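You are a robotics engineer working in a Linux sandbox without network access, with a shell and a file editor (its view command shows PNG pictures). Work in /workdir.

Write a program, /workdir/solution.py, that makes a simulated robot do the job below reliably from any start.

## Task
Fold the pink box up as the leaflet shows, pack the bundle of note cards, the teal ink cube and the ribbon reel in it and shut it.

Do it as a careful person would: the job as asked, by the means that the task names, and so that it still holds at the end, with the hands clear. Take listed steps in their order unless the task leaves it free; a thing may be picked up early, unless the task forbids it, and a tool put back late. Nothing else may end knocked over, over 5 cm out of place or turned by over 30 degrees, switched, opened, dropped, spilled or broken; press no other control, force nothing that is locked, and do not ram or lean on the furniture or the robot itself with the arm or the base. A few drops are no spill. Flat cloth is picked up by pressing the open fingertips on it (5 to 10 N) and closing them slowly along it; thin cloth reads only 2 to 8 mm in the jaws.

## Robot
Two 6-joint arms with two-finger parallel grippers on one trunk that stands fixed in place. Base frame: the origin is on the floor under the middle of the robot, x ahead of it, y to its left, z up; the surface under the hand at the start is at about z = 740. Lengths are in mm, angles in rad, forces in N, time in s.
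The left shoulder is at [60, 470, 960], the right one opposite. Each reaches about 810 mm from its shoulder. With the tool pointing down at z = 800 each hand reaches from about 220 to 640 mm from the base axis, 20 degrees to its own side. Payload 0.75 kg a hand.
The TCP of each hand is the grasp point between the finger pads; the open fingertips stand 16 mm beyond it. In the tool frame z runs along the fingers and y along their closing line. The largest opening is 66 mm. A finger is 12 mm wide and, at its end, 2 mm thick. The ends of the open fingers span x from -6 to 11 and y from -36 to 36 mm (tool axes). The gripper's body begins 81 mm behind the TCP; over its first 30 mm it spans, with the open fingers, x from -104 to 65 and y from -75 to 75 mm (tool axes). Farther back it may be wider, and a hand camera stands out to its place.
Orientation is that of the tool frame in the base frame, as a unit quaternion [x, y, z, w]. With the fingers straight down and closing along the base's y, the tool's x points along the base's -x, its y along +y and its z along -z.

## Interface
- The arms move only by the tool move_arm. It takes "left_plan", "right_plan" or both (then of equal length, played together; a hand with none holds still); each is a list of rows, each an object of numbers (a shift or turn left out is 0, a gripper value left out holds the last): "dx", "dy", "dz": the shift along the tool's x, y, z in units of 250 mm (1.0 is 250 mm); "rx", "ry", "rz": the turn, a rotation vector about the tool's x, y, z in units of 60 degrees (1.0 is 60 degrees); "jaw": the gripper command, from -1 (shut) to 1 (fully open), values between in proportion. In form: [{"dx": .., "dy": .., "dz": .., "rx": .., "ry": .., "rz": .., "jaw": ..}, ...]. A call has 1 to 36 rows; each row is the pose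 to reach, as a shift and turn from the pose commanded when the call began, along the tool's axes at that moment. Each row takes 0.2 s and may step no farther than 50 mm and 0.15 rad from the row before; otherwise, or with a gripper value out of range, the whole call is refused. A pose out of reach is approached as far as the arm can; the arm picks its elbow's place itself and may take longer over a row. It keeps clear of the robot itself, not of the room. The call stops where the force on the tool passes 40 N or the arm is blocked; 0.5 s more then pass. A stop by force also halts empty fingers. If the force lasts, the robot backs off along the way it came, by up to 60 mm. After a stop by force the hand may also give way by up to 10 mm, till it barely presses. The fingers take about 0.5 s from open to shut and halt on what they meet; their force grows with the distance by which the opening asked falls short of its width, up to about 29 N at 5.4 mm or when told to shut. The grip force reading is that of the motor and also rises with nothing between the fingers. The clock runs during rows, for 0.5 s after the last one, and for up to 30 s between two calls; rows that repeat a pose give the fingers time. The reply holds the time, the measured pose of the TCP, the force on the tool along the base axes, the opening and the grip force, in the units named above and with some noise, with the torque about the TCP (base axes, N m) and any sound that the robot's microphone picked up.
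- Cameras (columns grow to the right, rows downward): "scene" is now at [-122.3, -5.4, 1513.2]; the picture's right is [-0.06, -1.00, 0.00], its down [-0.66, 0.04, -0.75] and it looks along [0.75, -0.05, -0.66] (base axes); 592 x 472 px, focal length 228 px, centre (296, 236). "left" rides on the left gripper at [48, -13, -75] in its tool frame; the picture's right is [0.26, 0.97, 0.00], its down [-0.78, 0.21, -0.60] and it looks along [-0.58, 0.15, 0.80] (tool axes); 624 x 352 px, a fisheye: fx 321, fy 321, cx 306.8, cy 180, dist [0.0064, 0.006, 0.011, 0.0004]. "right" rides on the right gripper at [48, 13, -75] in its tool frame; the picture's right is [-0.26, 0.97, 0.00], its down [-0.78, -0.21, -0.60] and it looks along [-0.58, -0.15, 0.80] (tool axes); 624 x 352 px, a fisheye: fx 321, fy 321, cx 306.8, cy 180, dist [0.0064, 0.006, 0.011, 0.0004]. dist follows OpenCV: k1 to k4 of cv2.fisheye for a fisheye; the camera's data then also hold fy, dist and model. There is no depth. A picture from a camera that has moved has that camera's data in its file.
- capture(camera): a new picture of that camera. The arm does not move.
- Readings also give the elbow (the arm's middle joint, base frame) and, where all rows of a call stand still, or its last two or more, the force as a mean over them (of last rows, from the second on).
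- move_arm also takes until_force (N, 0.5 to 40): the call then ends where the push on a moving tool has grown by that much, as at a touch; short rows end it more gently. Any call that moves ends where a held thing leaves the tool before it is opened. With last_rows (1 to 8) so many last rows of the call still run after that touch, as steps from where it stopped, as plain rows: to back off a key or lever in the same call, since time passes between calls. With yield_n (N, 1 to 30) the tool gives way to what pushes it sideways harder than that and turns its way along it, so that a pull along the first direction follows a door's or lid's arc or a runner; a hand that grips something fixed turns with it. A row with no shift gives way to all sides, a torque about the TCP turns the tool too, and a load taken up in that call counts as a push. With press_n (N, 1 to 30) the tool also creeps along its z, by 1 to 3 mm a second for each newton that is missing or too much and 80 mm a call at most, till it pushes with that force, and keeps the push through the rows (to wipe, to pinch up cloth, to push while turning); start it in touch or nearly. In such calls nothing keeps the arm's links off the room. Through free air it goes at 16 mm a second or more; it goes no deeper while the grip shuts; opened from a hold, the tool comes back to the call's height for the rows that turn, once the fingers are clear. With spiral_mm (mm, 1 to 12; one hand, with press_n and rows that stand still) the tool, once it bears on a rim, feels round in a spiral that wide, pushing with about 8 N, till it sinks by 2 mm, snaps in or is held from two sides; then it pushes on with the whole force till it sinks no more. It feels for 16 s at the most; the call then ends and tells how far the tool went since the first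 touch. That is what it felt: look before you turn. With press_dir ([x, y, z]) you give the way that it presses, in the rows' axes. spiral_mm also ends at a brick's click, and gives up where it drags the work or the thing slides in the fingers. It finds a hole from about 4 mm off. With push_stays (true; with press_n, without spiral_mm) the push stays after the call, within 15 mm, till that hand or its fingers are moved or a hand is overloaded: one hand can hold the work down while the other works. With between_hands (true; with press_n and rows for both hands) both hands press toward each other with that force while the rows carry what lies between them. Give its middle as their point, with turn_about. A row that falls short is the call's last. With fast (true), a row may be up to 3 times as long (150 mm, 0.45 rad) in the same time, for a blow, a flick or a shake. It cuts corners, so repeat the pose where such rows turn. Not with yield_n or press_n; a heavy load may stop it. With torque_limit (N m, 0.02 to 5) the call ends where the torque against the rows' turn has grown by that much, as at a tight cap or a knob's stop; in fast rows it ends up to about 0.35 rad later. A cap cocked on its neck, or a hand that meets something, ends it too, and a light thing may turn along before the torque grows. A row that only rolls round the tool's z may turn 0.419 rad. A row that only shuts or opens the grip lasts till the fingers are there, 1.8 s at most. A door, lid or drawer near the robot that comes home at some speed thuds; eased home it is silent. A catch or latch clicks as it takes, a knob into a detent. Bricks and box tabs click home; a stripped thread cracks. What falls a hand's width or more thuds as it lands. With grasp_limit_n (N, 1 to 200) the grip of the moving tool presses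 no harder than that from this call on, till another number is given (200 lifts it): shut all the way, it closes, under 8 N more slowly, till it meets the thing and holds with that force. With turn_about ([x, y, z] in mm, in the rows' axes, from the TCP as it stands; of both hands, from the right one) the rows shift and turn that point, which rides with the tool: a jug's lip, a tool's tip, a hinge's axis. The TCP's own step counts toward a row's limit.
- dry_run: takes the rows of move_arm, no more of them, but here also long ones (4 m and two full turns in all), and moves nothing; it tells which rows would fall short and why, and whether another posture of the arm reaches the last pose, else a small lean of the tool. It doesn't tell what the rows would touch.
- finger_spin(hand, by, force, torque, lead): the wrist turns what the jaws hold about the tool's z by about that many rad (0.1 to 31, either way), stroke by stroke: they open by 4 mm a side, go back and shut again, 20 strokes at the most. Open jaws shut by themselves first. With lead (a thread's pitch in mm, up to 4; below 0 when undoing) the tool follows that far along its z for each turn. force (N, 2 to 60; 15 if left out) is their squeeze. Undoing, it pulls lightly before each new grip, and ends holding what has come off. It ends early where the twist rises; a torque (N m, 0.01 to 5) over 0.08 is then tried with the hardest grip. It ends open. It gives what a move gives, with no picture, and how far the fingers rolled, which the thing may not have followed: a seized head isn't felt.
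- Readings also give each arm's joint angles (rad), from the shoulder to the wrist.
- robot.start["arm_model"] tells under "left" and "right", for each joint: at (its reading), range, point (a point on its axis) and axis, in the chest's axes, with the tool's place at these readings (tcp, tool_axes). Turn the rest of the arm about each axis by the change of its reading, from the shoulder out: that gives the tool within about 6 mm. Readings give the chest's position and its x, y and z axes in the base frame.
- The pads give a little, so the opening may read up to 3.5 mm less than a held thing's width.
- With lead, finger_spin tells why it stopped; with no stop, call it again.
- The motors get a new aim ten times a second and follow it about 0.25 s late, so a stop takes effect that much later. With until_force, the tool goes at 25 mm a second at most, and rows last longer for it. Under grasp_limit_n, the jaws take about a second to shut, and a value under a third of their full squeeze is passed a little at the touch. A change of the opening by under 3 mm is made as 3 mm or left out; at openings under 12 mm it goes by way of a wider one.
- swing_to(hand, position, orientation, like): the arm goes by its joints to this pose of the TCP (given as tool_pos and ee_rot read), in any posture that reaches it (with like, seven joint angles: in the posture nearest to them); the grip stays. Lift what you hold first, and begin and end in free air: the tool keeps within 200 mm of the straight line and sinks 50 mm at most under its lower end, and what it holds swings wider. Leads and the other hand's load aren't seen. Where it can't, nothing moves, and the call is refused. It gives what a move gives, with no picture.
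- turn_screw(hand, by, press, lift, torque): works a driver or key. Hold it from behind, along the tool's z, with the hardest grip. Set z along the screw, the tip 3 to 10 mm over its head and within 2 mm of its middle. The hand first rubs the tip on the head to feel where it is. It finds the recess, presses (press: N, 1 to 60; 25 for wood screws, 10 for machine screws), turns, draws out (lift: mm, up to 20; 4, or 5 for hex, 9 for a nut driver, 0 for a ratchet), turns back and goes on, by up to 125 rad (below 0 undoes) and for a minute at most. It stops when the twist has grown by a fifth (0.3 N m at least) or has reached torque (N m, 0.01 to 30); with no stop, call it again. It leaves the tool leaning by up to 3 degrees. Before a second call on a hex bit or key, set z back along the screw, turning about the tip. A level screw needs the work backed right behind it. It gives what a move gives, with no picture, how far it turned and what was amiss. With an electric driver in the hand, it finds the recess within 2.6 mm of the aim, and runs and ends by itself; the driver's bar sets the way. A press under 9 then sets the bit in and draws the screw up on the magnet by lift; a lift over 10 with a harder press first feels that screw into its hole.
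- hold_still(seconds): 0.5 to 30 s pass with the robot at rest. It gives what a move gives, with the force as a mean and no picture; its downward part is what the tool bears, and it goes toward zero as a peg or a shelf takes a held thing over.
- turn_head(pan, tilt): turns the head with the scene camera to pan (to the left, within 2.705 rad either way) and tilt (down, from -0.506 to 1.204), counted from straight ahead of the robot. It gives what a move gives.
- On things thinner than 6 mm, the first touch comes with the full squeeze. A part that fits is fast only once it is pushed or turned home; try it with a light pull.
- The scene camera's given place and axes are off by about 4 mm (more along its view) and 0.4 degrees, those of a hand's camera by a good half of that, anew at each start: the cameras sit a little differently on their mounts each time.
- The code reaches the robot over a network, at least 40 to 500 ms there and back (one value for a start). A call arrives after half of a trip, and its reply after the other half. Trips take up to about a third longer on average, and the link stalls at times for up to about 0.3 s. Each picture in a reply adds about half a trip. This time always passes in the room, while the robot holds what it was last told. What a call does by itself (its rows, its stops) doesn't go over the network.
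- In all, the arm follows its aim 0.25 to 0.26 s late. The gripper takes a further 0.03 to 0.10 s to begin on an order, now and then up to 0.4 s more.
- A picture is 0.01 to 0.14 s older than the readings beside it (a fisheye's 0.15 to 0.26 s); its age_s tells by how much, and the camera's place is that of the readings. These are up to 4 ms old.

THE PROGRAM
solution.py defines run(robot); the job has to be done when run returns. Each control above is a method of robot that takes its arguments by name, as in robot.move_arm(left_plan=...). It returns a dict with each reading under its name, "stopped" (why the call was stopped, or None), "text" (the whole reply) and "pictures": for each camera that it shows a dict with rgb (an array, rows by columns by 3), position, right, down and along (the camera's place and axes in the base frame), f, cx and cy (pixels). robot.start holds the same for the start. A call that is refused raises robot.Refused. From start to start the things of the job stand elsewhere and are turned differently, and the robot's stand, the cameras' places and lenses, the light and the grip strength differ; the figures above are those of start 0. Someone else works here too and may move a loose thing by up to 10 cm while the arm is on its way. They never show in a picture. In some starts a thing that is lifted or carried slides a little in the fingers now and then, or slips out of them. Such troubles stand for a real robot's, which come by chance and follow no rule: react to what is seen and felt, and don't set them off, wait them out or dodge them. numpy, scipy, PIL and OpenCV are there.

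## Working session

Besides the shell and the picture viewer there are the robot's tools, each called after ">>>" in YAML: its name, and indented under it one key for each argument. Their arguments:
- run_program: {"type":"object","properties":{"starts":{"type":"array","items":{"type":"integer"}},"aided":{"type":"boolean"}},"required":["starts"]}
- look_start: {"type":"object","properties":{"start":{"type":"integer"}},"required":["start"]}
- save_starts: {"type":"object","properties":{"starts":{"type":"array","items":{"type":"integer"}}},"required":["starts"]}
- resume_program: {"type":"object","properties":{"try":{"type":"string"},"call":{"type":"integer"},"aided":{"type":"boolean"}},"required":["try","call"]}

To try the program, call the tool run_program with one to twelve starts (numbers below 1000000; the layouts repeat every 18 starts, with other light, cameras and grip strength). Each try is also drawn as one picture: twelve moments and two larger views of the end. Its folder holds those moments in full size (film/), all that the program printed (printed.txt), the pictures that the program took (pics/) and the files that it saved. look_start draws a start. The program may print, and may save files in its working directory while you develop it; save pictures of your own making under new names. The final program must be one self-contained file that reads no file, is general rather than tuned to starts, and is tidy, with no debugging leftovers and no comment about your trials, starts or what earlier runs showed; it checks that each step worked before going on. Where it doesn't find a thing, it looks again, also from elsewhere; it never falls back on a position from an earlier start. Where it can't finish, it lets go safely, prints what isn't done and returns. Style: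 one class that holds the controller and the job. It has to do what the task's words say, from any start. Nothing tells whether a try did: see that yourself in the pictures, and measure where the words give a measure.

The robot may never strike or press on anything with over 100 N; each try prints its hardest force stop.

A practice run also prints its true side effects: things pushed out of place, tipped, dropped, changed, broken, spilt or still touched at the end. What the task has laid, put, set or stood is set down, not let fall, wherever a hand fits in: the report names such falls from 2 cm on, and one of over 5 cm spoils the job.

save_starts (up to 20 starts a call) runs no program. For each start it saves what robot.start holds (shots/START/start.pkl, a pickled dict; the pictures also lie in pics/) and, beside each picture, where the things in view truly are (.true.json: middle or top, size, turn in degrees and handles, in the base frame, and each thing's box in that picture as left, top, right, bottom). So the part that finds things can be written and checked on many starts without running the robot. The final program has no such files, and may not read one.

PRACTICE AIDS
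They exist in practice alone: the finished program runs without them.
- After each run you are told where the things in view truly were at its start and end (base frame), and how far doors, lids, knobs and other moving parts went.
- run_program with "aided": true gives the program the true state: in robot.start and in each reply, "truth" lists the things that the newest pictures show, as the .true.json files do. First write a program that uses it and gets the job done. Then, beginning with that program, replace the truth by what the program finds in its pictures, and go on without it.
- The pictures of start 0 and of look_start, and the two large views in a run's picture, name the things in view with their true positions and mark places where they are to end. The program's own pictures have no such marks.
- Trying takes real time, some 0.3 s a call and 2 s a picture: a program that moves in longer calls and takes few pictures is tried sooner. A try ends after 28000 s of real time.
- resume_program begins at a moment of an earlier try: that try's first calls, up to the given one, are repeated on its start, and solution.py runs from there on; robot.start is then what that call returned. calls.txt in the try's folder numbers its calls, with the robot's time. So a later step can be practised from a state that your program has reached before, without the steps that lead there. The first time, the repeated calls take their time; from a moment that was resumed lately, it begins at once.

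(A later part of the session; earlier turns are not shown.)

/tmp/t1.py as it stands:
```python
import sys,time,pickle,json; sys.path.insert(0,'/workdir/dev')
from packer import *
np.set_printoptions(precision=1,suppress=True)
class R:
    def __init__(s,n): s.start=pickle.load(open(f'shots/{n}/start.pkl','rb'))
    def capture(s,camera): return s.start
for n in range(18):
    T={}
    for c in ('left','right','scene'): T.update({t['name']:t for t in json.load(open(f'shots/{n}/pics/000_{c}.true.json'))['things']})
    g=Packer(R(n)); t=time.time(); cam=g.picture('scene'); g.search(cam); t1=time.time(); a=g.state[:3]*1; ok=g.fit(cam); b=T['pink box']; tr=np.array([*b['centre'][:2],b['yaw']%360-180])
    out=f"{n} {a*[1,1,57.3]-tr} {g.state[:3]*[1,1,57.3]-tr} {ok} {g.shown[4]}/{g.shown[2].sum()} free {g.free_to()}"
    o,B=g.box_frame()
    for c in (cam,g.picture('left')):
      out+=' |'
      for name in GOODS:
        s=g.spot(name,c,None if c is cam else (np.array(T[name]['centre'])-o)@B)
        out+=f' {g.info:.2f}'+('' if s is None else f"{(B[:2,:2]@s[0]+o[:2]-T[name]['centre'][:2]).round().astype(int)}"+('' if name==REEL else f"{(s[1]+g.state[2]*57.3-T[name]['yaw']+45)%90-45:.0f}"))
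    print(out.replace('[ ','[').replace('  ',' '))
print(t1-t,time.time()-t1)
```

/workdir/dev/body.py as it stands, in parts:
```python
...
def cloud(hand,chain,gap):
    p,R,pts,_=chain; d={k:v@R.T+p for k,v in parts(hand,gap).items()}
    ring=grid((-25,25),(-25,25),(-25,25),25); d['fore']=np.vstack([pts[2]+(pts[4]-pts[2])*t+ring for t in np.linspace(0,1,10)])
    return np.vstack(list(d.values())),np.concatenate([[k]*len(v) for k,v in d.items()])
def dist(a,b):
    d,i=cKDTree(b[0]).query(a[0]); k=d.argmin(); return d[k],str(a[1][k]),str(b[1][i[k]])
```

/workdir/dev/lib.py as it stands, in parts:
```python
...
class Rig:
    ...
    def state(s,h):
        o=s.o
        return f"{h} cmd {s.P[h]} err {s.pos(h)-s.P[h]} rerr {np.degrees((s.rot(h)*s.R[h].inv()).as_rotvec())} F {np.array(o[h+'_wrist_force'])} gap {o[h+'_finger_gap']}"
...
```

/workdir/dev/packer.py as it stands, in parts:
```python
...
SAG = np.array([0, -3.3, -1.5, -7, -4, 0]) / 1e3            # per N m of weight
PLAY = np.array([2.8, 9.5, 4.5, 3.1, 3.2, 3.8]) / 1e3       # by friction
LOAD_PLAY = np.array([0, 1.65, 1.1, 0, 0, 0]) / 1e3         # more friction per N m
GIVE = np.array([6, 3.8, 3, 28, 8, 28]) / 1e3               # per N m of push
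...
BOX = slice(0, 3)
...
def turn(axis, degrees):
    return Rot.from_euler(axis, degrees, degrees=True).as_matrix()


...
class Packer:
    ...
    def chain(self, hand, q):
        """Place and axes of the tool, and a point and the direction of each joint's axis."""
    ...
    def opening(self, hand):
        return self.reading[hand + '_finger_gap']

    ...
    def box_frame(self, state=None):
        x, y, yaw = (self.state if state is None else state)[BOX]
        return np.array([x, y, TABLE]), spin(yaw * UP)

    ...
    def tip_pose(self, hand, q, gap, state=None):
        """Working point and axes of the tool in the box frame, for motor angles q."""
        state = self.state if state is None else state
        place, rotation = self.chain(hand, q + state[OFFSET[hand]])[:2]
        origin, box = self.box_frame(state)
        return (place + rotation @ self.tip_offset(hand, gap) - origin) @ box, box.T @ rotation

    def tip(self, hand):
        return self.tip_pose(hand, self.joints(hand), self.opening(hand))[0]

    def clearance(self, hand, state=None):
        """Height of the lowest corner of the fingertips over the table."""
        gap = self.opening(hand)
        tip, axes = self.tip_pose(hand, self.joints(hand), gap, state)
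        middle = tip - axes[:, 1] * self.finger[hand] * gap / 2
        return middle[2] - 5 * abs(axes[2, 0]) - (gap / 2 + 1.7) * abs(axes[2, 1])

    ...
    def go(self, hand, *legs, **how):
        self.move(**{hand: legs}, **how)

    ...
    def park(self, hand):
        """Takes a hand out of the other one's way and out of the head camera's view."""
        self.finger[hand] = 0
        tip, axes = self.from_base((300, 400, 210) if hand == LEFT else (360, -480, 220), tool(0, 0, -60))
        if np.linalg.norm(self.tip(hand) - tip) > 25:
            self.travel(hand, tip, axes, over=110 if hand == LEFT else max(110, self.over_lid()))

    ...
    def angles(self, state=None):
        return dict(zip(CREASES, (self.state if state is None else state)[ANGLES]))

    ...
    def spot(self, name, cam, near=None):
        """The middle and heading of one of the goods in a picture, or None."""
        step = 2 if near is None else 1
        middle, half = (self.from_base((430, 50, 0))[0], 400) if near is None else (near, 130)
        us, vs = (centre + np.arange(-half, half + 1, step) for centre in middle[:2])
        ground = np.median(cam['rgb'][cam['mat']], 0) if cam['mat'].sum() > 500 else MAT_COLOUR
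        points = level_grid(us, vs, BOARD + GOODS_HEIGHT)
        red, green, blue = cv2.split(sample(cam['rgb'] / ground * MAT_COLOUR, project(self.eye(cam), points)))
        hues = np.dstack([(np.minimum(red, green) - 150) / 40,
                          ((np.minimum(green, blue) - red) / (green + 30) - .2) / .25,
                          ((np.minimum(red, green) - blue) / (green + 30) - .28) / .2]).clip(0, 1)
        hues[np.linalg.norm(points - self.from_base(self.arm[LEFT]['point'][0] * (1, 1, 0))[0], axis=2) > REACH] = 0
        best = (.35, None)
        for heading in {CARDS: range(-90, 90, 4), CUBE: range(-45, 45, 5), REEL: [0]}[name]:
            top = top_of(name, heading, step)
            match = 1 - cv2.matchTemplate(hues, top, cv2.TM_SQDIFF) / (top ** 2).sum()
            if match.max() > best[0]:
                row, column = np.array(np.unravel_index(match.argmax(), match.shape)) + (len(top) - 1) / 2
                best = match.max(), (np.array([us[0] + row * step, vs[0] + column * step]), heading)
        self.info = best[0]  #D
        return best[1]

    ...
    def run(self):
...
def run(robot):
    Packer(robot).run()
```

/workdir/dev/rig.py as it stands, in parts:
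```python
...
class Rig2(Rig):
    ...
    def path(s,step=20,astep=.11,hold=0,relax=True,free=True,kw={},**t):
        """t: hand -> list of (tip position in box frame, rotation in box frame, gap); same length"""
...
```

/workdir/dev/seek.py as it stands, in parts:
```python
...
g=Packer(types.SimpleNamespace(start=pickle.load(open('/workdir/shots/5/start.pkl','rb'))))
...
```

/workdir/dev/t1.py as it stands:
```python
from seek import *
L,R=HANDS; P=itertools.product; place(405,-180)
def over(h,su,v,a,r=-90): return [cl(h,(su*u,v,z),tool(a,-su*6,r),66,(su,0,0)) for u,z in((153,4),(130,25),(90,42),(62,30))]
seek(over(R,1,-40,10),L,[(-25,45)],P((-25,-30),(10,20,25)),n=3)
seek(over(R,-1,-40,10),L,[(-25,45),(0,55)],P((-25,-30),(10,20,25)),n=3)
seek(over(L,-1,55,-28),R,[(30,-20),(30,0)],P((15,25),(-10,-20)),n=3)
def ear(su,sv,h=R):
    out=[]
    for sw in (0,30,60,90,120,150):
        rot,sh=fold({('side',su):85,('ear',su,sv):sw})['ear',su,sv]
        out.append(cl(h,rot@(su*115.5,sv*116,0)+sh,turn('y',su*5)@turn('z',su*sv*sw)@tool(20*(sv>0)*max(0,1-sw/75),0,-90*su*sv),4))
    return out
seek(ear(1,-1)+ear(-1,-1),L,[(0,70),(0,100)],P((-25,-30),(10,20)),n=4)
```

View /workdir/dev/v/a.png

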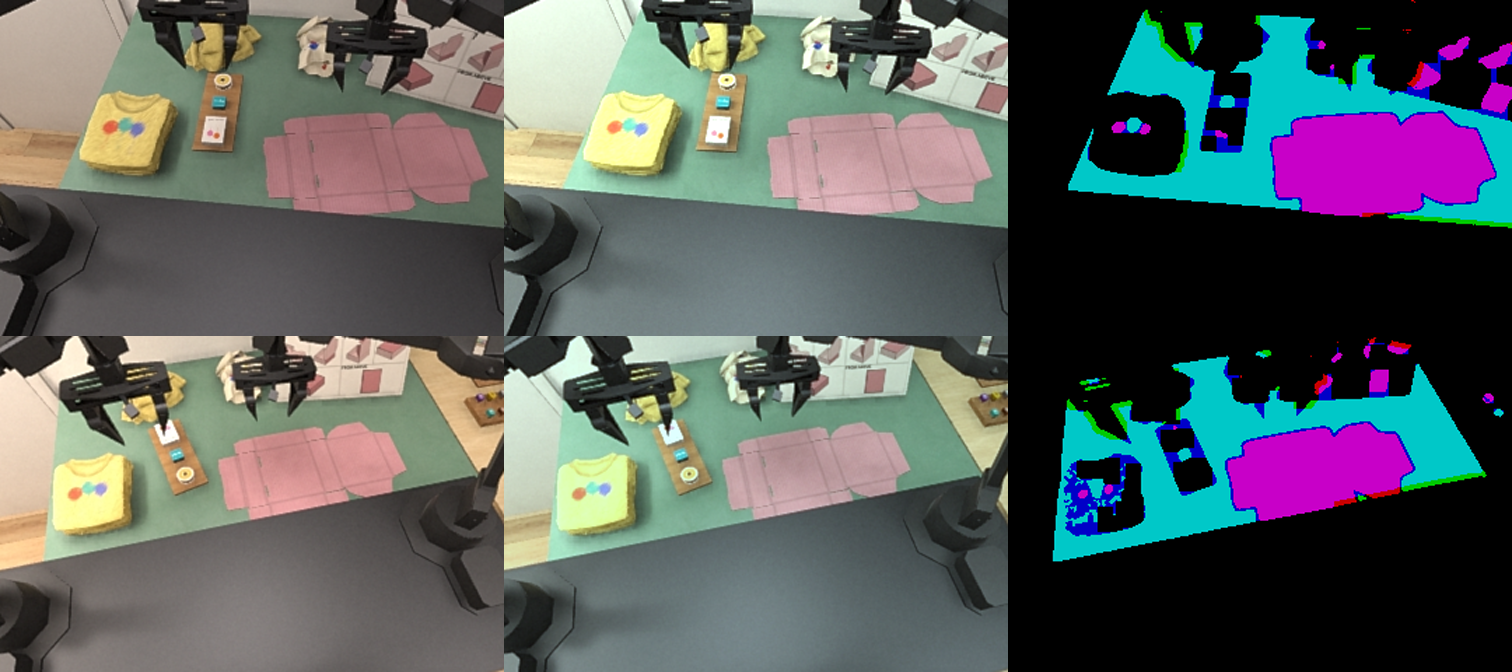

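```bash
cd /workdir && python3 - <<'E'
s=open('dev/packer.py').read()
s=s.replace("""        hues = np.dstack([(np.minimum(red, green) - 150) / 40,
""","""        shine = np.minimum(red, green)
        around = cv2.medianBlur(np.where(shine < 80, 125, shine).clip(0, 255).astype(np.uint8), 140 // step + 1)
        hues = np.dstack([(shine / around - 1.2) / .2,
""").replace("(green + 30) - .28) / .2]).clip(0, 1)","(green + 30) - .28) / .2]).clip(0, 1).astype(np.float32)")
open('dev/packer.py','w').write(s)
E
python3 /tmp/t1.py | cut -d'|' -f2-
cat > dev/aid.py <<'E'
"""Development harness: logs every move and look against the truth; can keep marks to resume from."""
import pickle,sys,traceback,os,time
from packer import *
import packer, lib
np.set_printoptions(precision=1,suppress=True,linewidth=200)
SHORT=dict(ls=('side',1),rs=('side',-1),lfe=('ear',1,1),rfe=('ear',-1,1),lbe=('ear',1,-1),rbe=('ear',-1,-1),fw='front',wt='rim',iw='inner',bw='back',l='lid',lf='flap',llw=('wing',1),rlw=('wing',-1))
FAKE=[]
I=lambda a:' '.join(f'{x:.0f}' for x in a)
class Tap:
    def __init__(s,robot):
        s.r=robot; s.start=dict(robot.start); s.n=0; s.ang={}; s.things={}; s.Refused=robot.Refused; s.note(robot.start); s.f=open('/dev/null' if FAKE else 'log.txt','w'); s.fresh=set()
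        if 'arm_model' not in s.start: s.start['arm_model']=pickle.load(open('/workdir/shots/0/start.pkl','rb'))['arm_model']
    def say(s,*a): print(s.n,*a,file=s.f,flush=True)
    def note(s,o):
        if 'truth' in o:
            T=lib.truth(o); s.things.update(T); s.ang.update({''.join(w[0] for w in k.split()):v['now'] for k,v in T.items() if 'now' in v})
            if 'lid' in T and 'back wall' not in T and 'pink box' in T:
                b=T['pink box']; p=(np.array(T['lid']['centre'])-(*b['centre'][:2],740))@turn('z',b['yaw']-180); a=np.radians(np.arange(0,100,.5)); l=np.radians(s.ang['l'])
                s.ang['bw']=np.degrees(a[np.hypot(-81.6-53.2*np.cos(a)-76.85*np.cos(a+l)-p[1],1.5+53.2*np.sin(a)+76.85*np.sin(a+l)-p[2]).argmin()])
    def __getattr__(s,name):
        def call(**k):
            o=getattr(s.r,name)(**k); s.n+=1; s.note(o)
            if name!='capture':
                for l in o['text'].split('\n'):
                    if not l.startswith(('left_','right_','chest','head','t:','right joints','left joints','stops so')): s.say('!!',l[:170])
            return o
        return call
def where():
    st=[x for x in traceback.extract_stack() if x.filename.endswith('packer.py') and x.name not in('run','attempt','go','move','press','<listcomp>')]
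    return '>'.join(x.name for x in st[:-1])+f'>{st[-1].name}:{st[-1].lineno}' if st else ''
class Aided(Packer):
    KEEP='state cover unsure command gap finger push lead aim reading squeeze first_place'.split()
    def __init__(s,robot,skip=0,stop=99,cheat=False):
        super().__init__(Tap(robot)); s.told={}; s.skip=skip; s.stop=stop; s.index=-1; s.cheat=cheat; s.looks=[]; s.cams=[]
    def truth(s):
        b=s.robot.things.get('pink box')
        return b and np.array([*b['centre'][:2],np.radians(b['yaw']%360-180)])
    def tell(s,tag,*hs):
        b=s.robot.things.get('pink box'); B=s.box_frame()[1]; new={k:v for k,v in s.robot.ang.items() if abs(v-s.told.get(k,0))>1.4}; s.told.update(new)
        s.robot.say(tag,*[f"| {h[0]} {I(s.tip(h))} e {I(s.tip(h)-s.tip_pose(h,s.aim[h],s.gap[h])[0])} F {I(s.reading[h+'_wrist_force']@B)} g{s.opening(h):.1f}" for h in hs],'|',b and f"{I(b['centre'][:2])} {b['yaw']%360-180:.0f}"+f" t{b['tilt']}"*(b['tilt']>0),' '.join(f'{k}={v:.0f}' for k,v in new.items()))
    def move(s,step=20,dwell=1,**routes):
        try: super().move(step,dwell,**routes)
        finally: s.tell(where(),*routes)
    def wait(s,t): super().wait(t); s.tell(where()+' wait')
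    def grip(s,h,*a): super().grip(h,*a); s.tell(where()+' grip',h)
    def picture(s,name):
        cam=super().picture(name); s.cams.append({k:v for k,v in cam.items() if k in('name','q','position','right','down','along','f','fy','cx','cy','dist','model','rgb')}); s.fits=getattr(s,'fits',''); return cam
    def fit(s,cam):
        ok=super().fit(cam); s.fits+=f" {cam['name'][0]}{'' if ok else '!'}{s.shown[4]}/{s.shown[2].sum()}"; return ok
    def errors(s):
        if s.truth() is None: return ''
        A=s.angles(); e=(s.state[BOX]-s.truth())*(1,1,57.3)
        return f"err {e} "+' '.join(f"{k}={A[n]:.0f}/{s.robot.ang[k]:.0f}" for k,n in SHORT.items() if k in s.robot.ang and abs(A[n]-s.robot.ang[k])>3.5)
    def look(s,*hs):
        s.cams=[]; s.fits=''; before=(s.state.copy(),s.cover.copy(),set(s.unsure))
        try: super().look(*hs)
        finally:
            s.robot.say(where(),'LOOK',s.fits,s.errors())
            pickle.dump(dict(cams=s.cams,before=before,after=s.state,ang=dict(s.robot.ang),box=s.truth(),where=where()),open(f'look_{s.robot.n:03d}.pkl','wb'))
    def survey(s):
        s.fits=''
        try: super().survey()
        finally: s.robot.say(where(),'SURVEY',s.fits,s.errors())
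    def land(s,h,u,v,height=0,force=5):
        a=s.state.copy(); z=super().land(h,u,v,height,force); s.robot.say(f'LAND {s.clearance(h,a)-height:.1f}'); return z
    def spot(s,name,cam,near=None):
        r=super().spot(name,cam,near); o,B=s.box_frame(); t=s.robot.things.get(name)
        s.robot.say('SPOT',name,cam['name'],f'{s.info:.2f}',r and f'{r[0]} {r[1]}',t and f"true {((t['centre']-o)@B)} {(t['yaw']-s.state[2]*57.3)%180-90:.0f} t{t['tilt']}"); return r
    def attempt(s,title,step,details):
        s.index+=1
        if s.index<s.skip: return True
        if s.index>=s.stop: return False
        d={k:getattr(s,k) for k in s.KEEP}; d['reading']={k:v for k,v in s.reading.items() if k!='pictures'}
        if not FAKE: pickle.dump((d,s.robot.n,s.robot.ang,s.robot.things),open(f'mark_{s.index}.pkl','wb'))
        s.robot.say('=== STEP',s.index,title,details); ok=super().attempt(title,step,details)
        s.robot.say('--- END',s.index,ok,f"t={s.reading['t']:.0f}",' '.join(f'{k}={v:.0f}' for k,v in s.robot.ang.items() if abs(v)>2)); return ok
    def let_go(s):
        s.robot.say('TROUBLE',sys.exc_info()[1]); super().let_go()
    def load(s,run,index):
        d,s.robot.n,s.robot.ang,s.robot.things=pickle.load(open(f'/workdir/runs/{run}/mark_{index}.pkl','rb')); s.skip=index
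        for k,v in d.items(): setattr(s,k,v)
        s.robot.note(s.robot.start); return s
E
cat > dev/fk.py <<'E'
"""Offline check of reach and arm-to-arm clearance: python3 dev/fk.py START [LIMIT] [dx dy]"""
import sys,io,contextlib,traceback; sys.path.insert(0,'/workdir/dev')
from fake import Fake,H
import aid,body,packer,numpy as np; aid.FAKE.append(1)
from packer import *
for a in (GIVE,SAG,PLAY,LOAD_PLAY): a[:]=0
LIM=float(sys.argv[2]) if len(sys.argv)>2 else 25
D=np.array([float(x) for x in sys.argv[3:5]] or [0,0])
class F(Fake):
    worst={}
    def row(s):
        C={h:body.cloud(h,s.K[h].chain(s.q[h]),s.g[h]) for h in H}; d=body.dist(C['left'],C['right']); key=aid.where()
        if d[0]<LIM and d<s.worst.get(key,(99,)): s.worst[key]=d
        for h in H:
            z=C[h][0][:,2]-740; z[C[h][1]=='finger']=99; k=z.argmin()
            if z[k]<15 and z[k]<s.worst.get(h,(99,))[0]: s.worst[h]=(z[k],'low',str(C[h][1][k]),key)
class G(aid.Aided):
    def tell(s,*a): pass
    def look(s,*h): s.unsure.clear()
    def survey(s):
        if not s.state[0]: s.state[BOX]=s.truth()
        else: s.state[:2]+=D
        for h in HANDS: s.park(h)
    def free_to(s): return 98
    def feel(s,h,u,v,height,force=5): s.go(h,((u,v,height+10),)); s.go(h,((u,v,height),None,None,(0,0,-force))); return height
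    land=feel
    def check_grip(s,*a): pass
    def press(s,h,f): s.clicks=2; super().press(h,f)
    def picture(s,n): return None
    def spot(s,name,cam,near=None):
        t=s.robot.things[name]; o,B=s.box_frame(); return ((t['centre']-o)@B)[:2],(t['yaw']-s.state[2]*57.3)%180-90
    def packed(s,name): s.k=not getattr(s,'k',True); return s.k
    def attempt(s,title,step,details):
        try: step(*details)
        except Trouble as e: print(title,[(x.name,x.lineno) for x in traceback.extract_tb(e.__traceback__)][1:],e,file=sys.stderr)
        return True
f=F(int(sys.argv[1]))
import json
for c in ('left','right'): f.start['truth']+=json.load(open(f'/workdir/shots/{int(sys.argv[1])%18}/pics/000_{c}.true.json'))['things']
with contextlib.redirect_stdout(io.StringIO()): G(f).run()
for k,v in f.worst.items(): print(k,round(v[0]),*v[1:])
print('fake done',f.calls,'calls',round(f.t),'s')
E
time python3 dev/fk.py 5
```

```text
 0.78[0 3]-1 0.92[-4 1]-2 0.75[-1 1] | 0.60[-12 13]-5 0.55[-12  3]-37 0.92[-10 -4]
 0.64[-4 6]-2 0.92[-6 3]3 0.60[-5 5] | 0.76[12 0]-2 0.94[13 -3]-2 0.77[18 -4]
 0.77[-6 1]0 0.91[-7 -1]0 0.77[-5 -1] | 0.82[4 18]0 0.95[4 19]0 0.87[5 18]
 0.80[-1 7]2 0.93[-5 7]-3 0.65[0 8] | 0.85[-10 -5]-2 0.76[-13 -3]2 0.54[-14 -6]
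 0.80[-1 -1]-1 0.90[-4 -2]0 0.69[2 -2] | 0.35 0.88[-1 8]5 0.91[-2 11]
 0.81[-3 1]-2 0.92[-8 1]-0 0.76[-5 1] | 0.82[-21 -12]2 0.35 0.35
 0.67[2 8]-2 0.91[0 4]0 0.77[4 5] | 0.77[16 3]2 0.94[12 0]0 0.85[15 0]
 0.64[7 3]-3 0.87[4 1]2 0.60[7 4] | 0.78[27 -31]-7 0.93[18 -24]-3 0.88[16 -17]
 0.82[-3 -3]1 0.92[-5 -4]0 0.71[-2 -2] | 0.84[-4 11]1 0.95[-4 11]0 0.46[58 -97]
 0.82[1 11]-1 0.89[-1 8]-2 0.73[1 11] | 0.83[20 20]-1 0.95[15 20]-2 0.92[14 21]
 0.81[5 -2]-1 0.90[2 -2]-2 0.78[5 -1] | 0.83[9 1]-1 0.94[7 5]-2 0.35
 0.80[3 0]1 0.94[1 -1]1 0.79[5 2] | 0.79[4 -5]1 0.94[1 -6]1 0.78[2 -7]
 0.80[0 -3]-2 0.93[-6 -5]-6 0.76[-1 -3] | 0.35 0.93[-23 -27]4 0.35
 0.81[7 7]2 0.90[5 6]2 0.61[8 8] | 0.35 0.35 0.70[-17 22]
 0.81[-2 -2]-1 0.92[-3 -1]-1 0.79[-2 0] | 0.81[-16 10]-1 0.94[-13 12]-1 0.51[-9 15]
 0.82[1 2]3 0.90[-3 0]2 0.80[1 2] | 0.81[7 13]3 0.95[5 11]2 0.86[6 10]
 0.81[-4 3]2 0.93[-6 0]-5 0.73[-3 2] | 0.72[ 6 -12]-2 0.69[ 0 -15]5 0.51[ 1 -19]
 0.79[0 7]1 0.94[-5 5]1 0.75[0 6] | 0.41[-10  4]5 0.95[-9 0]1 0.35
0.4976222515106201 1.9948415756225586Traceback (most recent call last):
  File "/workdir/dev/fk.py", line 40, in <module>
    with contextlib.redirect_stdout(io.StringIO()): G(f).run()
                                                    ~~~~~~~~^^
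  File "/workdir/dev/packer.py", line 1120, in run
    if not self.attempt(title, step, details):
           ~~~~~~~~~~~~^^^^^^^^^^^^^^^^^^^^^^
  File "/workdir/dev/fk.py", line 34, in attempt
    try: step(*details)
         ~~~~^^^^^^^^^^
  File "/workdir/dev/packer.py", line 797, in side
    self.lift(hand, crease, (su * 145, edge), (-su, 0), 53.5,
    ~~~~~~~~~^^^^^^^^^^^^^^^^^^^^^^^^^^^^^^^^^^^^^^^^^^^^^^^^
              [(axes, ((0, 2, 13), (20, 2.5, 12), (44, 2.5, 9))),
              ^^^^^^^^^^^^^^^^^^^^^^^^^^^^^^^^^^^^^^^^^^^^^^^^^^^
               (axes, ((0, 3, 8), (40, 4, 7), (66, 4, 2)))], 26)
               ^^^^^^^^^^^^^^^^^^^^^^^^^^^^^^^^^^^^^^^^^^^^^^^^^
  File "/workdir/dev/packer.py", line 777, in lift
    self.stroke(hand, edge, inward, lever, axes, course)
    ~~~~~~~~~~~^^^^^^^^^^^^^^^^^^^^^^^^^^^^^^^^^^^^^^^^^
  File "/workdir/dev/packer.py", line 753, in stroke
    start[2] = self.land(hand, *(start - 9 * inward)[:2], force=3)
               ~~~~~~~~~^^^^^^^^^^^^^^^^^^^^^^^^^^^^^^^^^^^^^^^^^^
TypeError: G.feel() missing 1 required positional argument: 'height'

real	0m3.533s
user	0m3.660s
sys	0m0.060s
```

```bash
cd /workdir && sed -i 's/def feel(s,h,u,v,height,force=5)/def feel(s,h,u,v,height=0,force=5)/' dev/fk.py && time python3 dev/fk.py 5; wc -l dev/packer.py
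```

```text
front>lift>stroke>play:381 24 finger eye
fake done 364 calls 926 s
1139 dev/packer.py
real	0m20.874s
user	0m20.984s
sys	0m0.088s
```

```bash
cd /workdir && cat > solution.py <<'E'
import sys; sys.path.insert(0,'/workdir/dev')
from aid import *
def run(robot):
    Aided(robot).run()
E
sed -i "s/'go','move','press','<listcomp>'/'go','move','press','play','<listcomp>'/" dev/aid.py
```

```text
(no output)
```

>>> run_program:
  starts: [5]
  aided: true

```text
start 5: the program ran to its end; ended at 1242 s after 540 calls; force stops 0; side effects: none; picture: runs/078_start5/film.png
truly, at the start (base frame, mm): pink box middle [409.0, -114.0, 741.0], turned -176.0 degrees; bundle of note cards middle [460.0, 163.0, 757.0], turned -86.0 degrees; pink box inside top [409.0, -116.0, 743.0], turned -176.0 degrees; teal ink cube middle [369.0, 157.0, 757.0], turned -86.0 degrees; ribbon reel middle [293.0, 151.0, 757.0], turned -86.0 degrees; order board middle [383.0, 158.0, 744.0], turned -86.0 degrees; folded yellow t-shirt middle [381.0, 411.0, 792.0], turned -90.0 degrees; pink box inner wall middle [398.0, 53.0, 741.0], turned to -0.0 degrees (shut 90.0, open 0.0); folded yellow t-shirt middle [387.0, 405.0, 771.0], turned -89.0 degrees; pink box wall top middle [400.0, 23.0, 741.0], turned to -0.0 degrees (shut 90.0, open 0.0); pink box right side middle [291.0, -122.0, 741.0], turned to 0.0 degrees (shut 90.0, open 0.0); pink box right front ear middle [284.0, -15.0, 741.0], turned to -0.0 degrees (shut 90.0, open 0.0); folded yellow t-shirt middle [390.0, 409.0, 750.0], turned -91.0 degrees; pink box front wall middle [402.0, -6.0, 741.0], turned to -0.0 degrees (shut 90.0, open 0.0); pink box right back ear middle [298.0, -230.0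, 741.0], turned to 0.0 degrees (shut 90.0, open 0.0); pink box left front ear middle [520.0, 1.0, 741.0], turned to -0.0 degrees (shut 90.0, open 0.0)
truly, at the end (base frame, mm): pink box middle [360.0, -79.0, 741.0], turned -178.0 degrees; bundle of note cards middle [390.0, -62.0, 751.0], turned -177.0 degrees; teal ink cube middle [323.0, -51.0, 751.0], turned -177.0 degrees; folded yellow t-shirt middle [381.0, 411.0, 792.0], turned -90.0 degrees; folded yellow t-shirt middle [387.0, 405.0, 771.0], turned -89.0 degrees; folded yellow t-shirt middle [390.0, 409.0, 750.0], turned -91.0 degrees; order board middle [383.0, 157.0, 744.0], turned -86.0 degrees; pink box leaflet middle [673.0, -376.0, 873.0], turned -100.0 degrees; teal letter peg middle [407.0, -767.0, 762.0], turned -90.0 degrees; purple letter peg middle [473.0, -767.0, 762.0], turned -90.0 degrees; pink box back wall middle [364.0, -161.0, 768.0], turned to 87.7 degrees (shut 90.0, open 0.0); brown letter peg middle [407.0, -807.0, 762.0], turned -90.0 degrees; yellow letter peg middle [473.0, -807.0, 762.0], turned -90.0 degrees; red letter peg middle [407.0, -847.0, 762.0], turned -90.0 degrees; pink box wall top middle [357.0, 0.0, 795.0], turned to 83.3 degrees (shut 90.0, open 0.0); grey letter peg middle [473.0, -847.0, 762.0], turned -90.0 degrees
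truly, parts that move: pink box inner wall turns from 90 (shut) to 0 (open) degrees: -0 at the start, -1.5 to 109.8 on the way, 96.8 at the end; pink box wall top turns from 90 (shut) to 0 (open) degrees: -0 at the start, -0.3 to 96.9 on the way, 83.3 at the end; pink box right side turns from 90 (shut) to 0 (open) degrees: 0 at the start, 0 to 146.9 on the way, 89.7 at the end; pink box right front ear turns from 90 (shut) to 0 (open) degrees: -0 at the start, -27.9 to 147.1 on the way, 89.6 at the end; pink box front wall turns from 90 (shut) to 0 (open) degrees: -0 at the start, -2.8 to 90.8 on the way, 89.6 at the end; pink box right back ear turns from 90 (shut) to 0 (open) degrees: 0 at the start, -27.9 to 148 on the way, 89.5 at the end; pink box left front ear turns from 90 (shut) to 0 (open) degrees: -0 at the start, -30.6 to 143.7 on the way, 89.6 at the end; pink box back wall turns from 90 (shut) to 0 (open) degrees: -0 at the start, -1.7 to 90.5 on the way, 87.7 at the end
lift the back wall: the lid has not come up
The box is folded, packed and shut.
```

View /workdir/runs/078_start5/film.png

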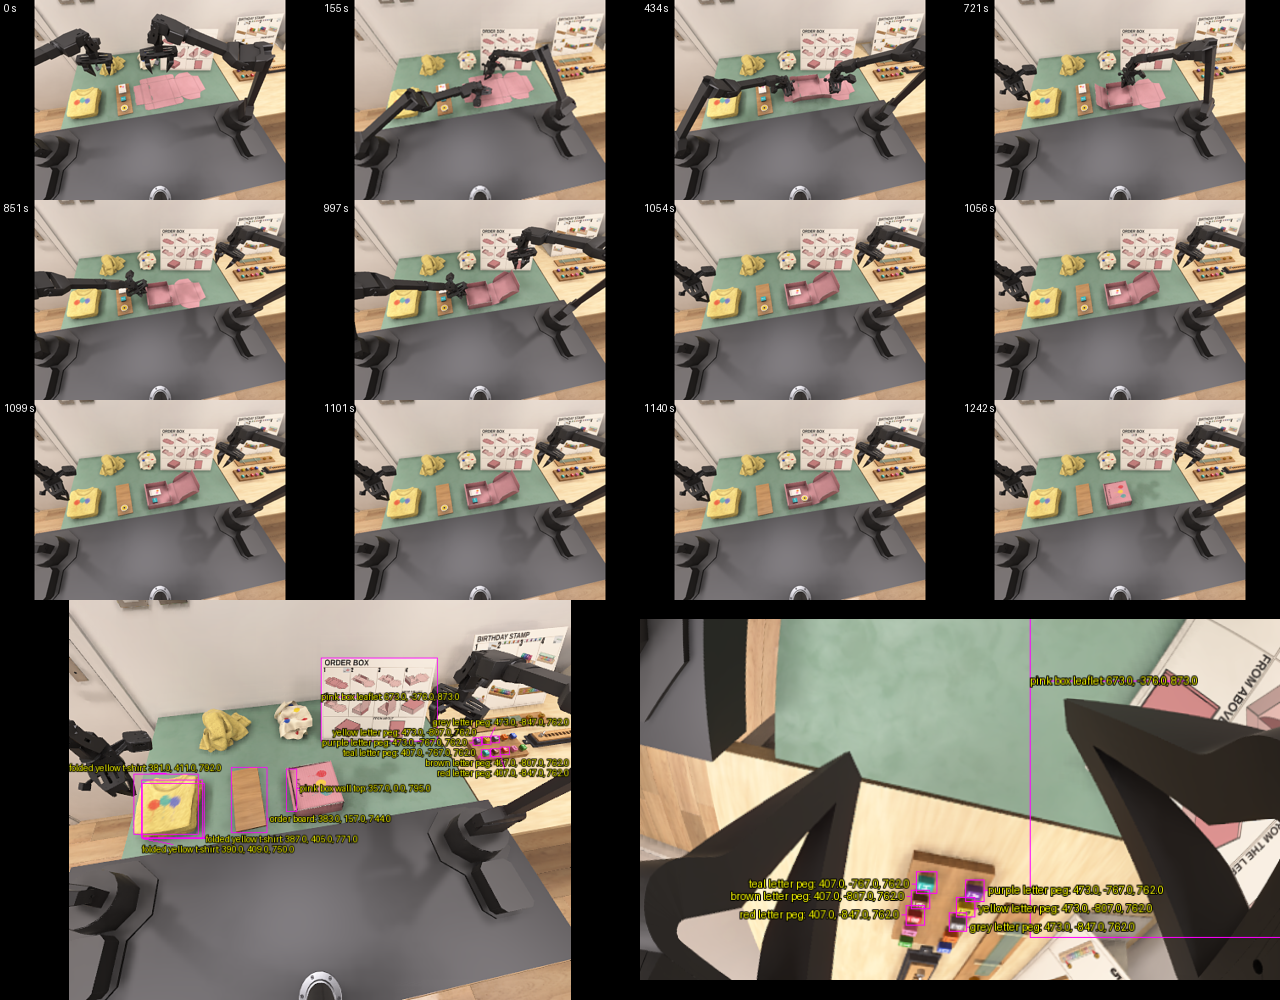

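```bash
cd /workdir && grep -E "LOOK|SURVEY|SPOT|STEP|END|TROUBLE|!!" runs/078_start5/log.txt | sed 's/  */ /g' | cut -c1-150
```

```text
0 === STEP 0 find the box []
3 >find:683 SURVEY s263/264 err [-6.6 -0.9 -0.4] 
4 --- END 0 True t=10 
4 === STEP 1 measure the arms []
7 calibrate>settle>drag:707 LOOK s245/246 l141/144 err [-2.6 1.6 -0.6] 
10 calibrate>settle>drag:707 LOOK s225/227 r77/82 err [-2.9 2.3 -0.4] 
24 calibrate>settle:699 SURVEY s260/261 err [-4.1 1.3 -0.2] 
27 >calibrate:679 LOOK s257/260 r80/84 err [-4.4 1.8 -0.2] 
30 >calibrate:679 LOOK s245/247 r56/57 err [-6.1 0.8 -0.4] 
33 >calibrate:679 LOOK s258/260 r55/68 err [-5.7 0.7 -0.3] 
36 >calibrate:679 LOOK s244/245 r147/155 err [-5.9 0.6 -0.3] 
39 >calibrate:679 LOOK s182/182 r47/47 err [-2.9 -1.3 -0.1] 
42 >calibrate:679 LOOK s242/243 r69/73 err [-3.3 -1. -0.1] 
47 >calibrate:679 LOOK s237/237 l147/149 err [-2.7 1.4 -0.2] 
50 >calibrate:679 LOOK s234/237 l31/31 err [-2.1 -2. -0.4] 
53 >calibrate:679 LOOK s240/240 l65/65 err [-2. -0.9 -0.4] 
56 >calibrate:679 LOOK s215/216 l56/56 err [-2.3 -1.2 -0.5] 
59 >calibrate:679 LOOK s215/225 l86/88 err [-1.6 -1.5 -0.4] 
61 --- END 1 True t=127 
61 === STEP 2 fold up a side [1]
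63 side>hold:736 LOOK s212/213 err [-2. -1.4 -0.4] 
69 side>lift:772 LOOK s211/211 r78/87 err [-2.4 -1.8 -0.2] 
83 side>lift:772 LOOK s199/204 r38/51 err [-2. -1.9 -0.7] 
97 side>lift:772 LOOK s207/212 r29/29 err [-2.9 -1.9 -0.8] 
108 >side:813 LOOK s208/211 r69/78 err [-2.5 -0.8 -0.1] 
119 >side:813 LOOK s209/211 r81/89 err [-2.7 -0.7 -0.1] 
119 --- END 2 True t=245 lfe=-13 ls=88 lbe=-13
119 === STEP 3 fold up a side [-1]
124 side>hold:736 LOOK s237/239 err [-2.9 -1. -0.1] 
130 side>lift:772 LOOK s191/198 l142/145 err [-2.4 -1.5 -0.3] 
144 side>lift:772 LOOK s189/197 l137/142 err [-3.2 -1.5 -0.6] 
158 side>lift:772 LOOK s194/198 l108/113 err [-2.9 -1.7 -0.8] 
169 >side:813 LOOK s236/243 l118/151 err [-3.8 -0.5 -0.7] rs=99/87
169 --- END 3 True t=349 rs=87 rfe=-12 rbe=-12 lfe=-13 ls=88 lbe=-13
169 === STEP 4 turn in an ear [1, -1]
173 ear>hold:736 LOOK s266/273 err [-3.6 -1.9 -0.7] rs=99/87
181 >ear:834 LOOK s261/266 r64/79 err [-3.5 -0.5 -0.8] rs=95/87
188 --- END 4 True t=413 rs=87 rfe=-12 rbe=-12 lfe=-13 ls=87 lbe=87
188 === STEP 5 turn in an ear [-1, -1]
193 ear>hold:736 LOOK s269/272 err [-2.7 -1.5 -0.2] rs=95/87
199 >ear:834 LOOK s212/217 r61/68 err [-3.8 -0.9 0. ] rs=97/87
206 --- END 5 True t=461 rs=87 rfe=-12 rbe=87 lfe=-13 ls=87 lbe=86
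206 === STEP 6 turn in an ear [1, 1]
212 ear>hold:736 LOOK s270/276 err [-3.1 -1.8 -0.4] rs=97/87
218 >ear:834 LOOK s261/268 r55/73 err [-1.7 -3. -0.5] rs=96/87
225 --- END 6 True t=522 rs=87 rfe=-12 rbe=87 lfe=85 ls=85 lbe=86
225 === STEP 7 turn in an ear [-1, 1]
232 ear>hold:736 LOOK s305/310 err [-1.8 -1.9 -0.8] rs=96/87
240 >ear:834 LOOK s231/235 r44/55 err [-1.9 -3.5 -0.9] rs=96/87
247 --- END 7 True t=598 rs=88 rfe=87 rbe=87 lfe=85 ls=85 lbe=86
247 === STEP 8 lift the front wall []
251 front>hold:736 LOOK s245/252 err [-3.5 -2.3 -0.8] rs=96/88
257 front>lift:772 LOOK s243/252 l47/47 err [-2.3 -3.1 -0.7] rs=96/88
271 front>lift:772 LOOK s242/250 l43/48 err [-3.1 -2.6 -0.7] rs=97/88 wt=0/9
285 front>lift:772 LOOK s239/244 l53/71 err [-3.3 -1.1 -0.5] rs=97/87 lfe=88/85 fw=50/44 wt=0/12
285 --- END 8 True t=677 wt=12 rs=87 rfe=87 fw=44 rbe=87 lfe=85 ls=85 lbe=86
285 === STEP 9 roll in the inner wall []
291 roll>settle>slide:723 LOOK s236/244 r61/66 err [-2.5 -1.1 -0.8] rs=97/87 lfe=88/85 fw=49/43 wt=0/12
299 roll>settle:699 SURVEY s275/280 err [-3.4 -0.1 -0.2] rs=98/87 fw=49/42 wt=0/12
301 roll>hold:736 LOOK s231/236 err [-3.1 -0.6 -0.2] rs=98/87 fw=48/42 wt=1/12
307 >roll:873 LOOK s223/232 l!4/10 err [-2.7 -0.1 -0.3] rs=98/87 fw=48/42 wt=1/12
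312 !! stopped in row 9 (left hand): the held thing left the tool; the commanded pose is now the measured one
324 !! heard: click, click
332 >roll:902 LOOK s223/233 l33/33 err [-2.4 0.3 -0.8] lfe=85/90 wt=84/79
332 --- END 9 True t=778 iw=100 wt=79 rs=90 rfe=90 fw=90 rbe=87 lfe=90 ls=90 lbe=86
332 === STEP 10 lift the back wall []
336 back>steady>hold:736 LOOK s311/315 err [-2.8 0.9 -0.8] lfe=85/90 wt=85/79
343 >back:921 LOOK s283/294 r41/51 err [-0.7 -0.8 -0.8] lfe=86/90 rfe=86/90 wt=86/79
354 >back:931 LOOK s292/297 r108/116 err [-1.6 -0.2 -0.7] lfe=86/90 rfe=86/90 wt=86/79 lf=2/12
354 TROUBLE the lid has not come up
359 SURVEY s398/406 err [-2.2 -0.3 -0.7] lfe=84/90 wt=86/80 lf=2/12
361 back>steady>hold:736 LOOK s305/312 err [-1.7 -0.5 -0.9] lfe=84/90 wt=86/80 lf=3/12
367 >back:921 LOOK s281/289 r43/48 err [-0.8 -0.7 -1. ] lfe=84/90 rfe=86/90 wt=87/80 lf=4/12
378 >back:931 LOOK s234/255 r77/93 err [-1.9 -0.8 -0.7] lfe=84/90 rfe=85/90 wt=87/80 bw=22/26 l=31/22 lf=2/19
378 --- END 10 True t=893 iw=99 wt=80 rs=90 rfe=90 fw=90 rbe=87 lfe=90 bw=26 lf=19 l=22 ls=90 lbe=86
378 === STEP 11 fold in a wing [1]
382 wing>twist:943 LOOK s239/261 r109/176 err [-0.8 -0.9 -0.1] lfe=84/90 rfe=85/90 wt=86/80 bw=21/26 l=30/22 lf=3/19
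393 wing>twist:957 LOOK s253/260 r82/103 err [ 0.6 -1.3 -0.5] lfe=84/90 rfe=85/90 wt=87/81 llw=81/90
393 --- END 11 True t=932 iw=98 wt=81 rs=89 rfe=90 fw=90 rbe=87 lfe=90 bw=24 l=22 llw=90 ls=90 lbe=86
393 === STEP 12 fold in a wing [-1]
396 wing>twist:943 LOOK s251/260 r140/163 err [-0.5 -0.8 -0.4] lfe=84/90 rfe=85/90 wt=87/81 llw=82/90
407 wing>twist:957 LOOK s272/279 r56/75 err [-1.9 -1.9 -0.5] lfe=84/90 rfe=85/90 wt=87/81 llw=83/90
407 --- END 12 True t=968 iw=98 wt=81 rs=89 rfe=90 fw=90 rbe=87 lfe=90 bw=26 rlw=90 l=20 llw=90 ls=90 lbe=86
407 === STEP 13 fold in the flap []
410 flap>twist:943 LOOK s272/279 r61/71 err [-1.4 -0.6 -0.6] lfe=84/90 rfe=85/90 wt=87/81 llw=86/90
419 flap>twist:957 LOOK s281/292 r71/76 err [-1.1 -1. -1.2] lfe=84/90 rfe=85/90 wt=87/81 lf=53/57
419 --- END 13 True t=997 iw=98 wt=81 rs=89 rfe=90 fw=90 rbe=87 lfe=90 bw=17 lf=57 rlw=90 l=21 llw=90 ls=90 lbe=86
419 === STEP 14 pack the bundle of note cards ['bundle of note cards']
423 pack>seek:985 LOOK s428/438 err [-1.9 -0.9 -0.8] lfe=84/90 lbe=83/86 wt=87/81
424 SPOT bundle of note cards scene 0.83 [109.7 244.3] 2 true [110. 246.7 17. ] 3 t0
425 pack>packed>seek:985 LOOK s427/438 err [-2.1 -0.6 -0.7] lfe=84/90 lbe=82/86 wt=87/81
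426 SPOT bundle of note cards scene 0.84 [110.2 243.8] 2 true [110.8 246.1 17. ] 3 t0
427 pack>seek:985 LOOK s427/438 err [-2.2 -0.4 -0.6] lfe=85/90 lbe=81/86 wt=87/81
428 SPOT bundle of note cards scene 0.83 [112.5 243.6] 2 true [111.2 245.8 17. ] 3 t0
430 SPOT bundle of note cards left 0.51 [116.5 244.6] 2 true [111.2 245.8 17. ] 3 t0
446 pack>packed>seek:985 LOOK s427/437 err [-2.2 0.6 -0.6] lfe=85/90 lbe=81/86 wt=88/81
447 SPOT bundle of note cards scene 0.83 [28.6 13.5] -90 true [33.6 14.6 11. ] -89 t0
447 --- END 14 True t=1053 iw=98 wt=81 rs=89 rfe=90 fw=90 rbe=87 lfe=90 bw=17 lf=57 rlw=90 l=20 llw=90 ls=90 lbe=86
447 === STEP 15 pack the teal ink cube ['teal ink cube']
448 pack>seek:985 LOOK s429/436 err [-2.2 0.6 -0.6] lfe=85/90 lbe=80/86 wt=88/81
449 SPOT teal ink cube scene 0.91 [ 18.5 239.4] 5 true [ 20.2 240.9 17. ] 3 t0
450 pack>packed>seek:985 LOOK s427/436 err [-2.2 0.7 -0.6] lfe=85/90 lbe=80/86 wt=89/81
451 SPOT teal ink cube scene 0.91 [ 18.6 239.4] 5 true [ 20.3 240.9 17. ] 3 t0
452 pack>seek:985 LOOK s428/436 err [-2.2 0.7 -0.5] lfe=85/90 lbe=80/86 wt=90/81
453 SPOT teal ink cube scene 0.91 [ 18.6 239.3] 0 true [ 20.3 240.9 17. ] 3 t0
455 SPOT teal ink cube left 0.88 [ 69.6 246.3] 5 true [ 71.5 248.6 17. ] 3 t0
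457 SPOT teal ink cube left 0.90 [ 71.6 246.3] 5 true [ 71.5 248.6 17. ] 3 t0
473 pack>packed>seek:985 LOOK s430/436 err [-2.3 -0. -0.6] lfe=85/90 lbe=80/86 wt=90/81
474 SPOT teal ink cube scene 0.93 [-39.5 27.2] -5 true [-33.1 27.8 11. ] -89 t0
474 --- END 15 True t=1099 iw=98 wt=81 rs=89 rfe=90 fw=90 rbe=87 lfe=90 bw=17 lf=57 rlw=90 l=20 llw=90 ls=90 lbe=86
474 === STEP 16 pack the ribbon reel ['ribbon reel']
475 pack>seek:985 LOOK s429/436 err [-2.4 0. -0.6] lfe=85/90 lbe=80/86 wt=91/81
476 SPOT ribbon reel scene 0.81 [-54.4 236.1] 0 true [-55.9 237.4 17. ] 3 t0
477 pack>packed>seek:985 LOOK s428/436 err [-2.4 0.1 -0.6] lfe=85/90 lbe=79/86 wt=92/81 iw=94/98
478 SPOT ribbon reel scene 0.81 [-54.4 236.1] 0 true [-56. 237.3 17. ] 3 t0
479 pack>seek:985 LOOK s428/436 err [-2.4 0.1 -0.6] lfe=85/90 lbe=79/86 wt=92/81 iw=93/98
480 SPOT ribbon reel scene 0.81 [-56.4 236.1] 0 true [-56. 237.3 17. ] 3 t0
482 SPOT ribbon reel left 0.80 [-53.9 235.6] 0 true [-56. 237.3 17. ] 3 t0
497 pack>packed>seek:985 LOOK s430/436 err [-2.2 0.6 -0.5] lfe=85/90 lbe=79/86 wt=93/81 iw=93/98
498 SPOT ribbon reel scene 0.76 [-34.3 -43.5] 0 true [-30.9 -42.8 11. ] -72 t0
498 --- END 16 True t=1140 iw=98 wt=81 rs=89 rfe=90 fw=90 rbe=87 lfe=90 bw=17 lf=57 rlw=90 l=20 llw=90 ls=90 lbe=86
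498 === STEP 17 shut the lid []
500 shut>steady>hold:736 LOOK s334/340 err [-2.2 0.2 -0.6] lfe=85/90 lbe=79/86 wt=93/81 iw=92/98
517 shut>tuck:1070 LOOK s312/319 l42/48 err [-0.6 -1.1 -0.5] lfe=84/90 lbe=79/90 wt=94/82 iw=92/97
540 >shut:1095 LOOK s440/455 err [-2.6 0. 0.4] lfe=84/90 lbe=78/90 rbe=79/90 wt=94/83 iw=92/97 lf=88/84 rlw=93/89
540 --- END 17 True t=1242 iw=97 wt=83 rs=90 rfe=90 fw=90 rbe=90 lfe=90 bw=88 lf=84 rlw=89 l=95 llw=90 ls=90 lbe=90
```

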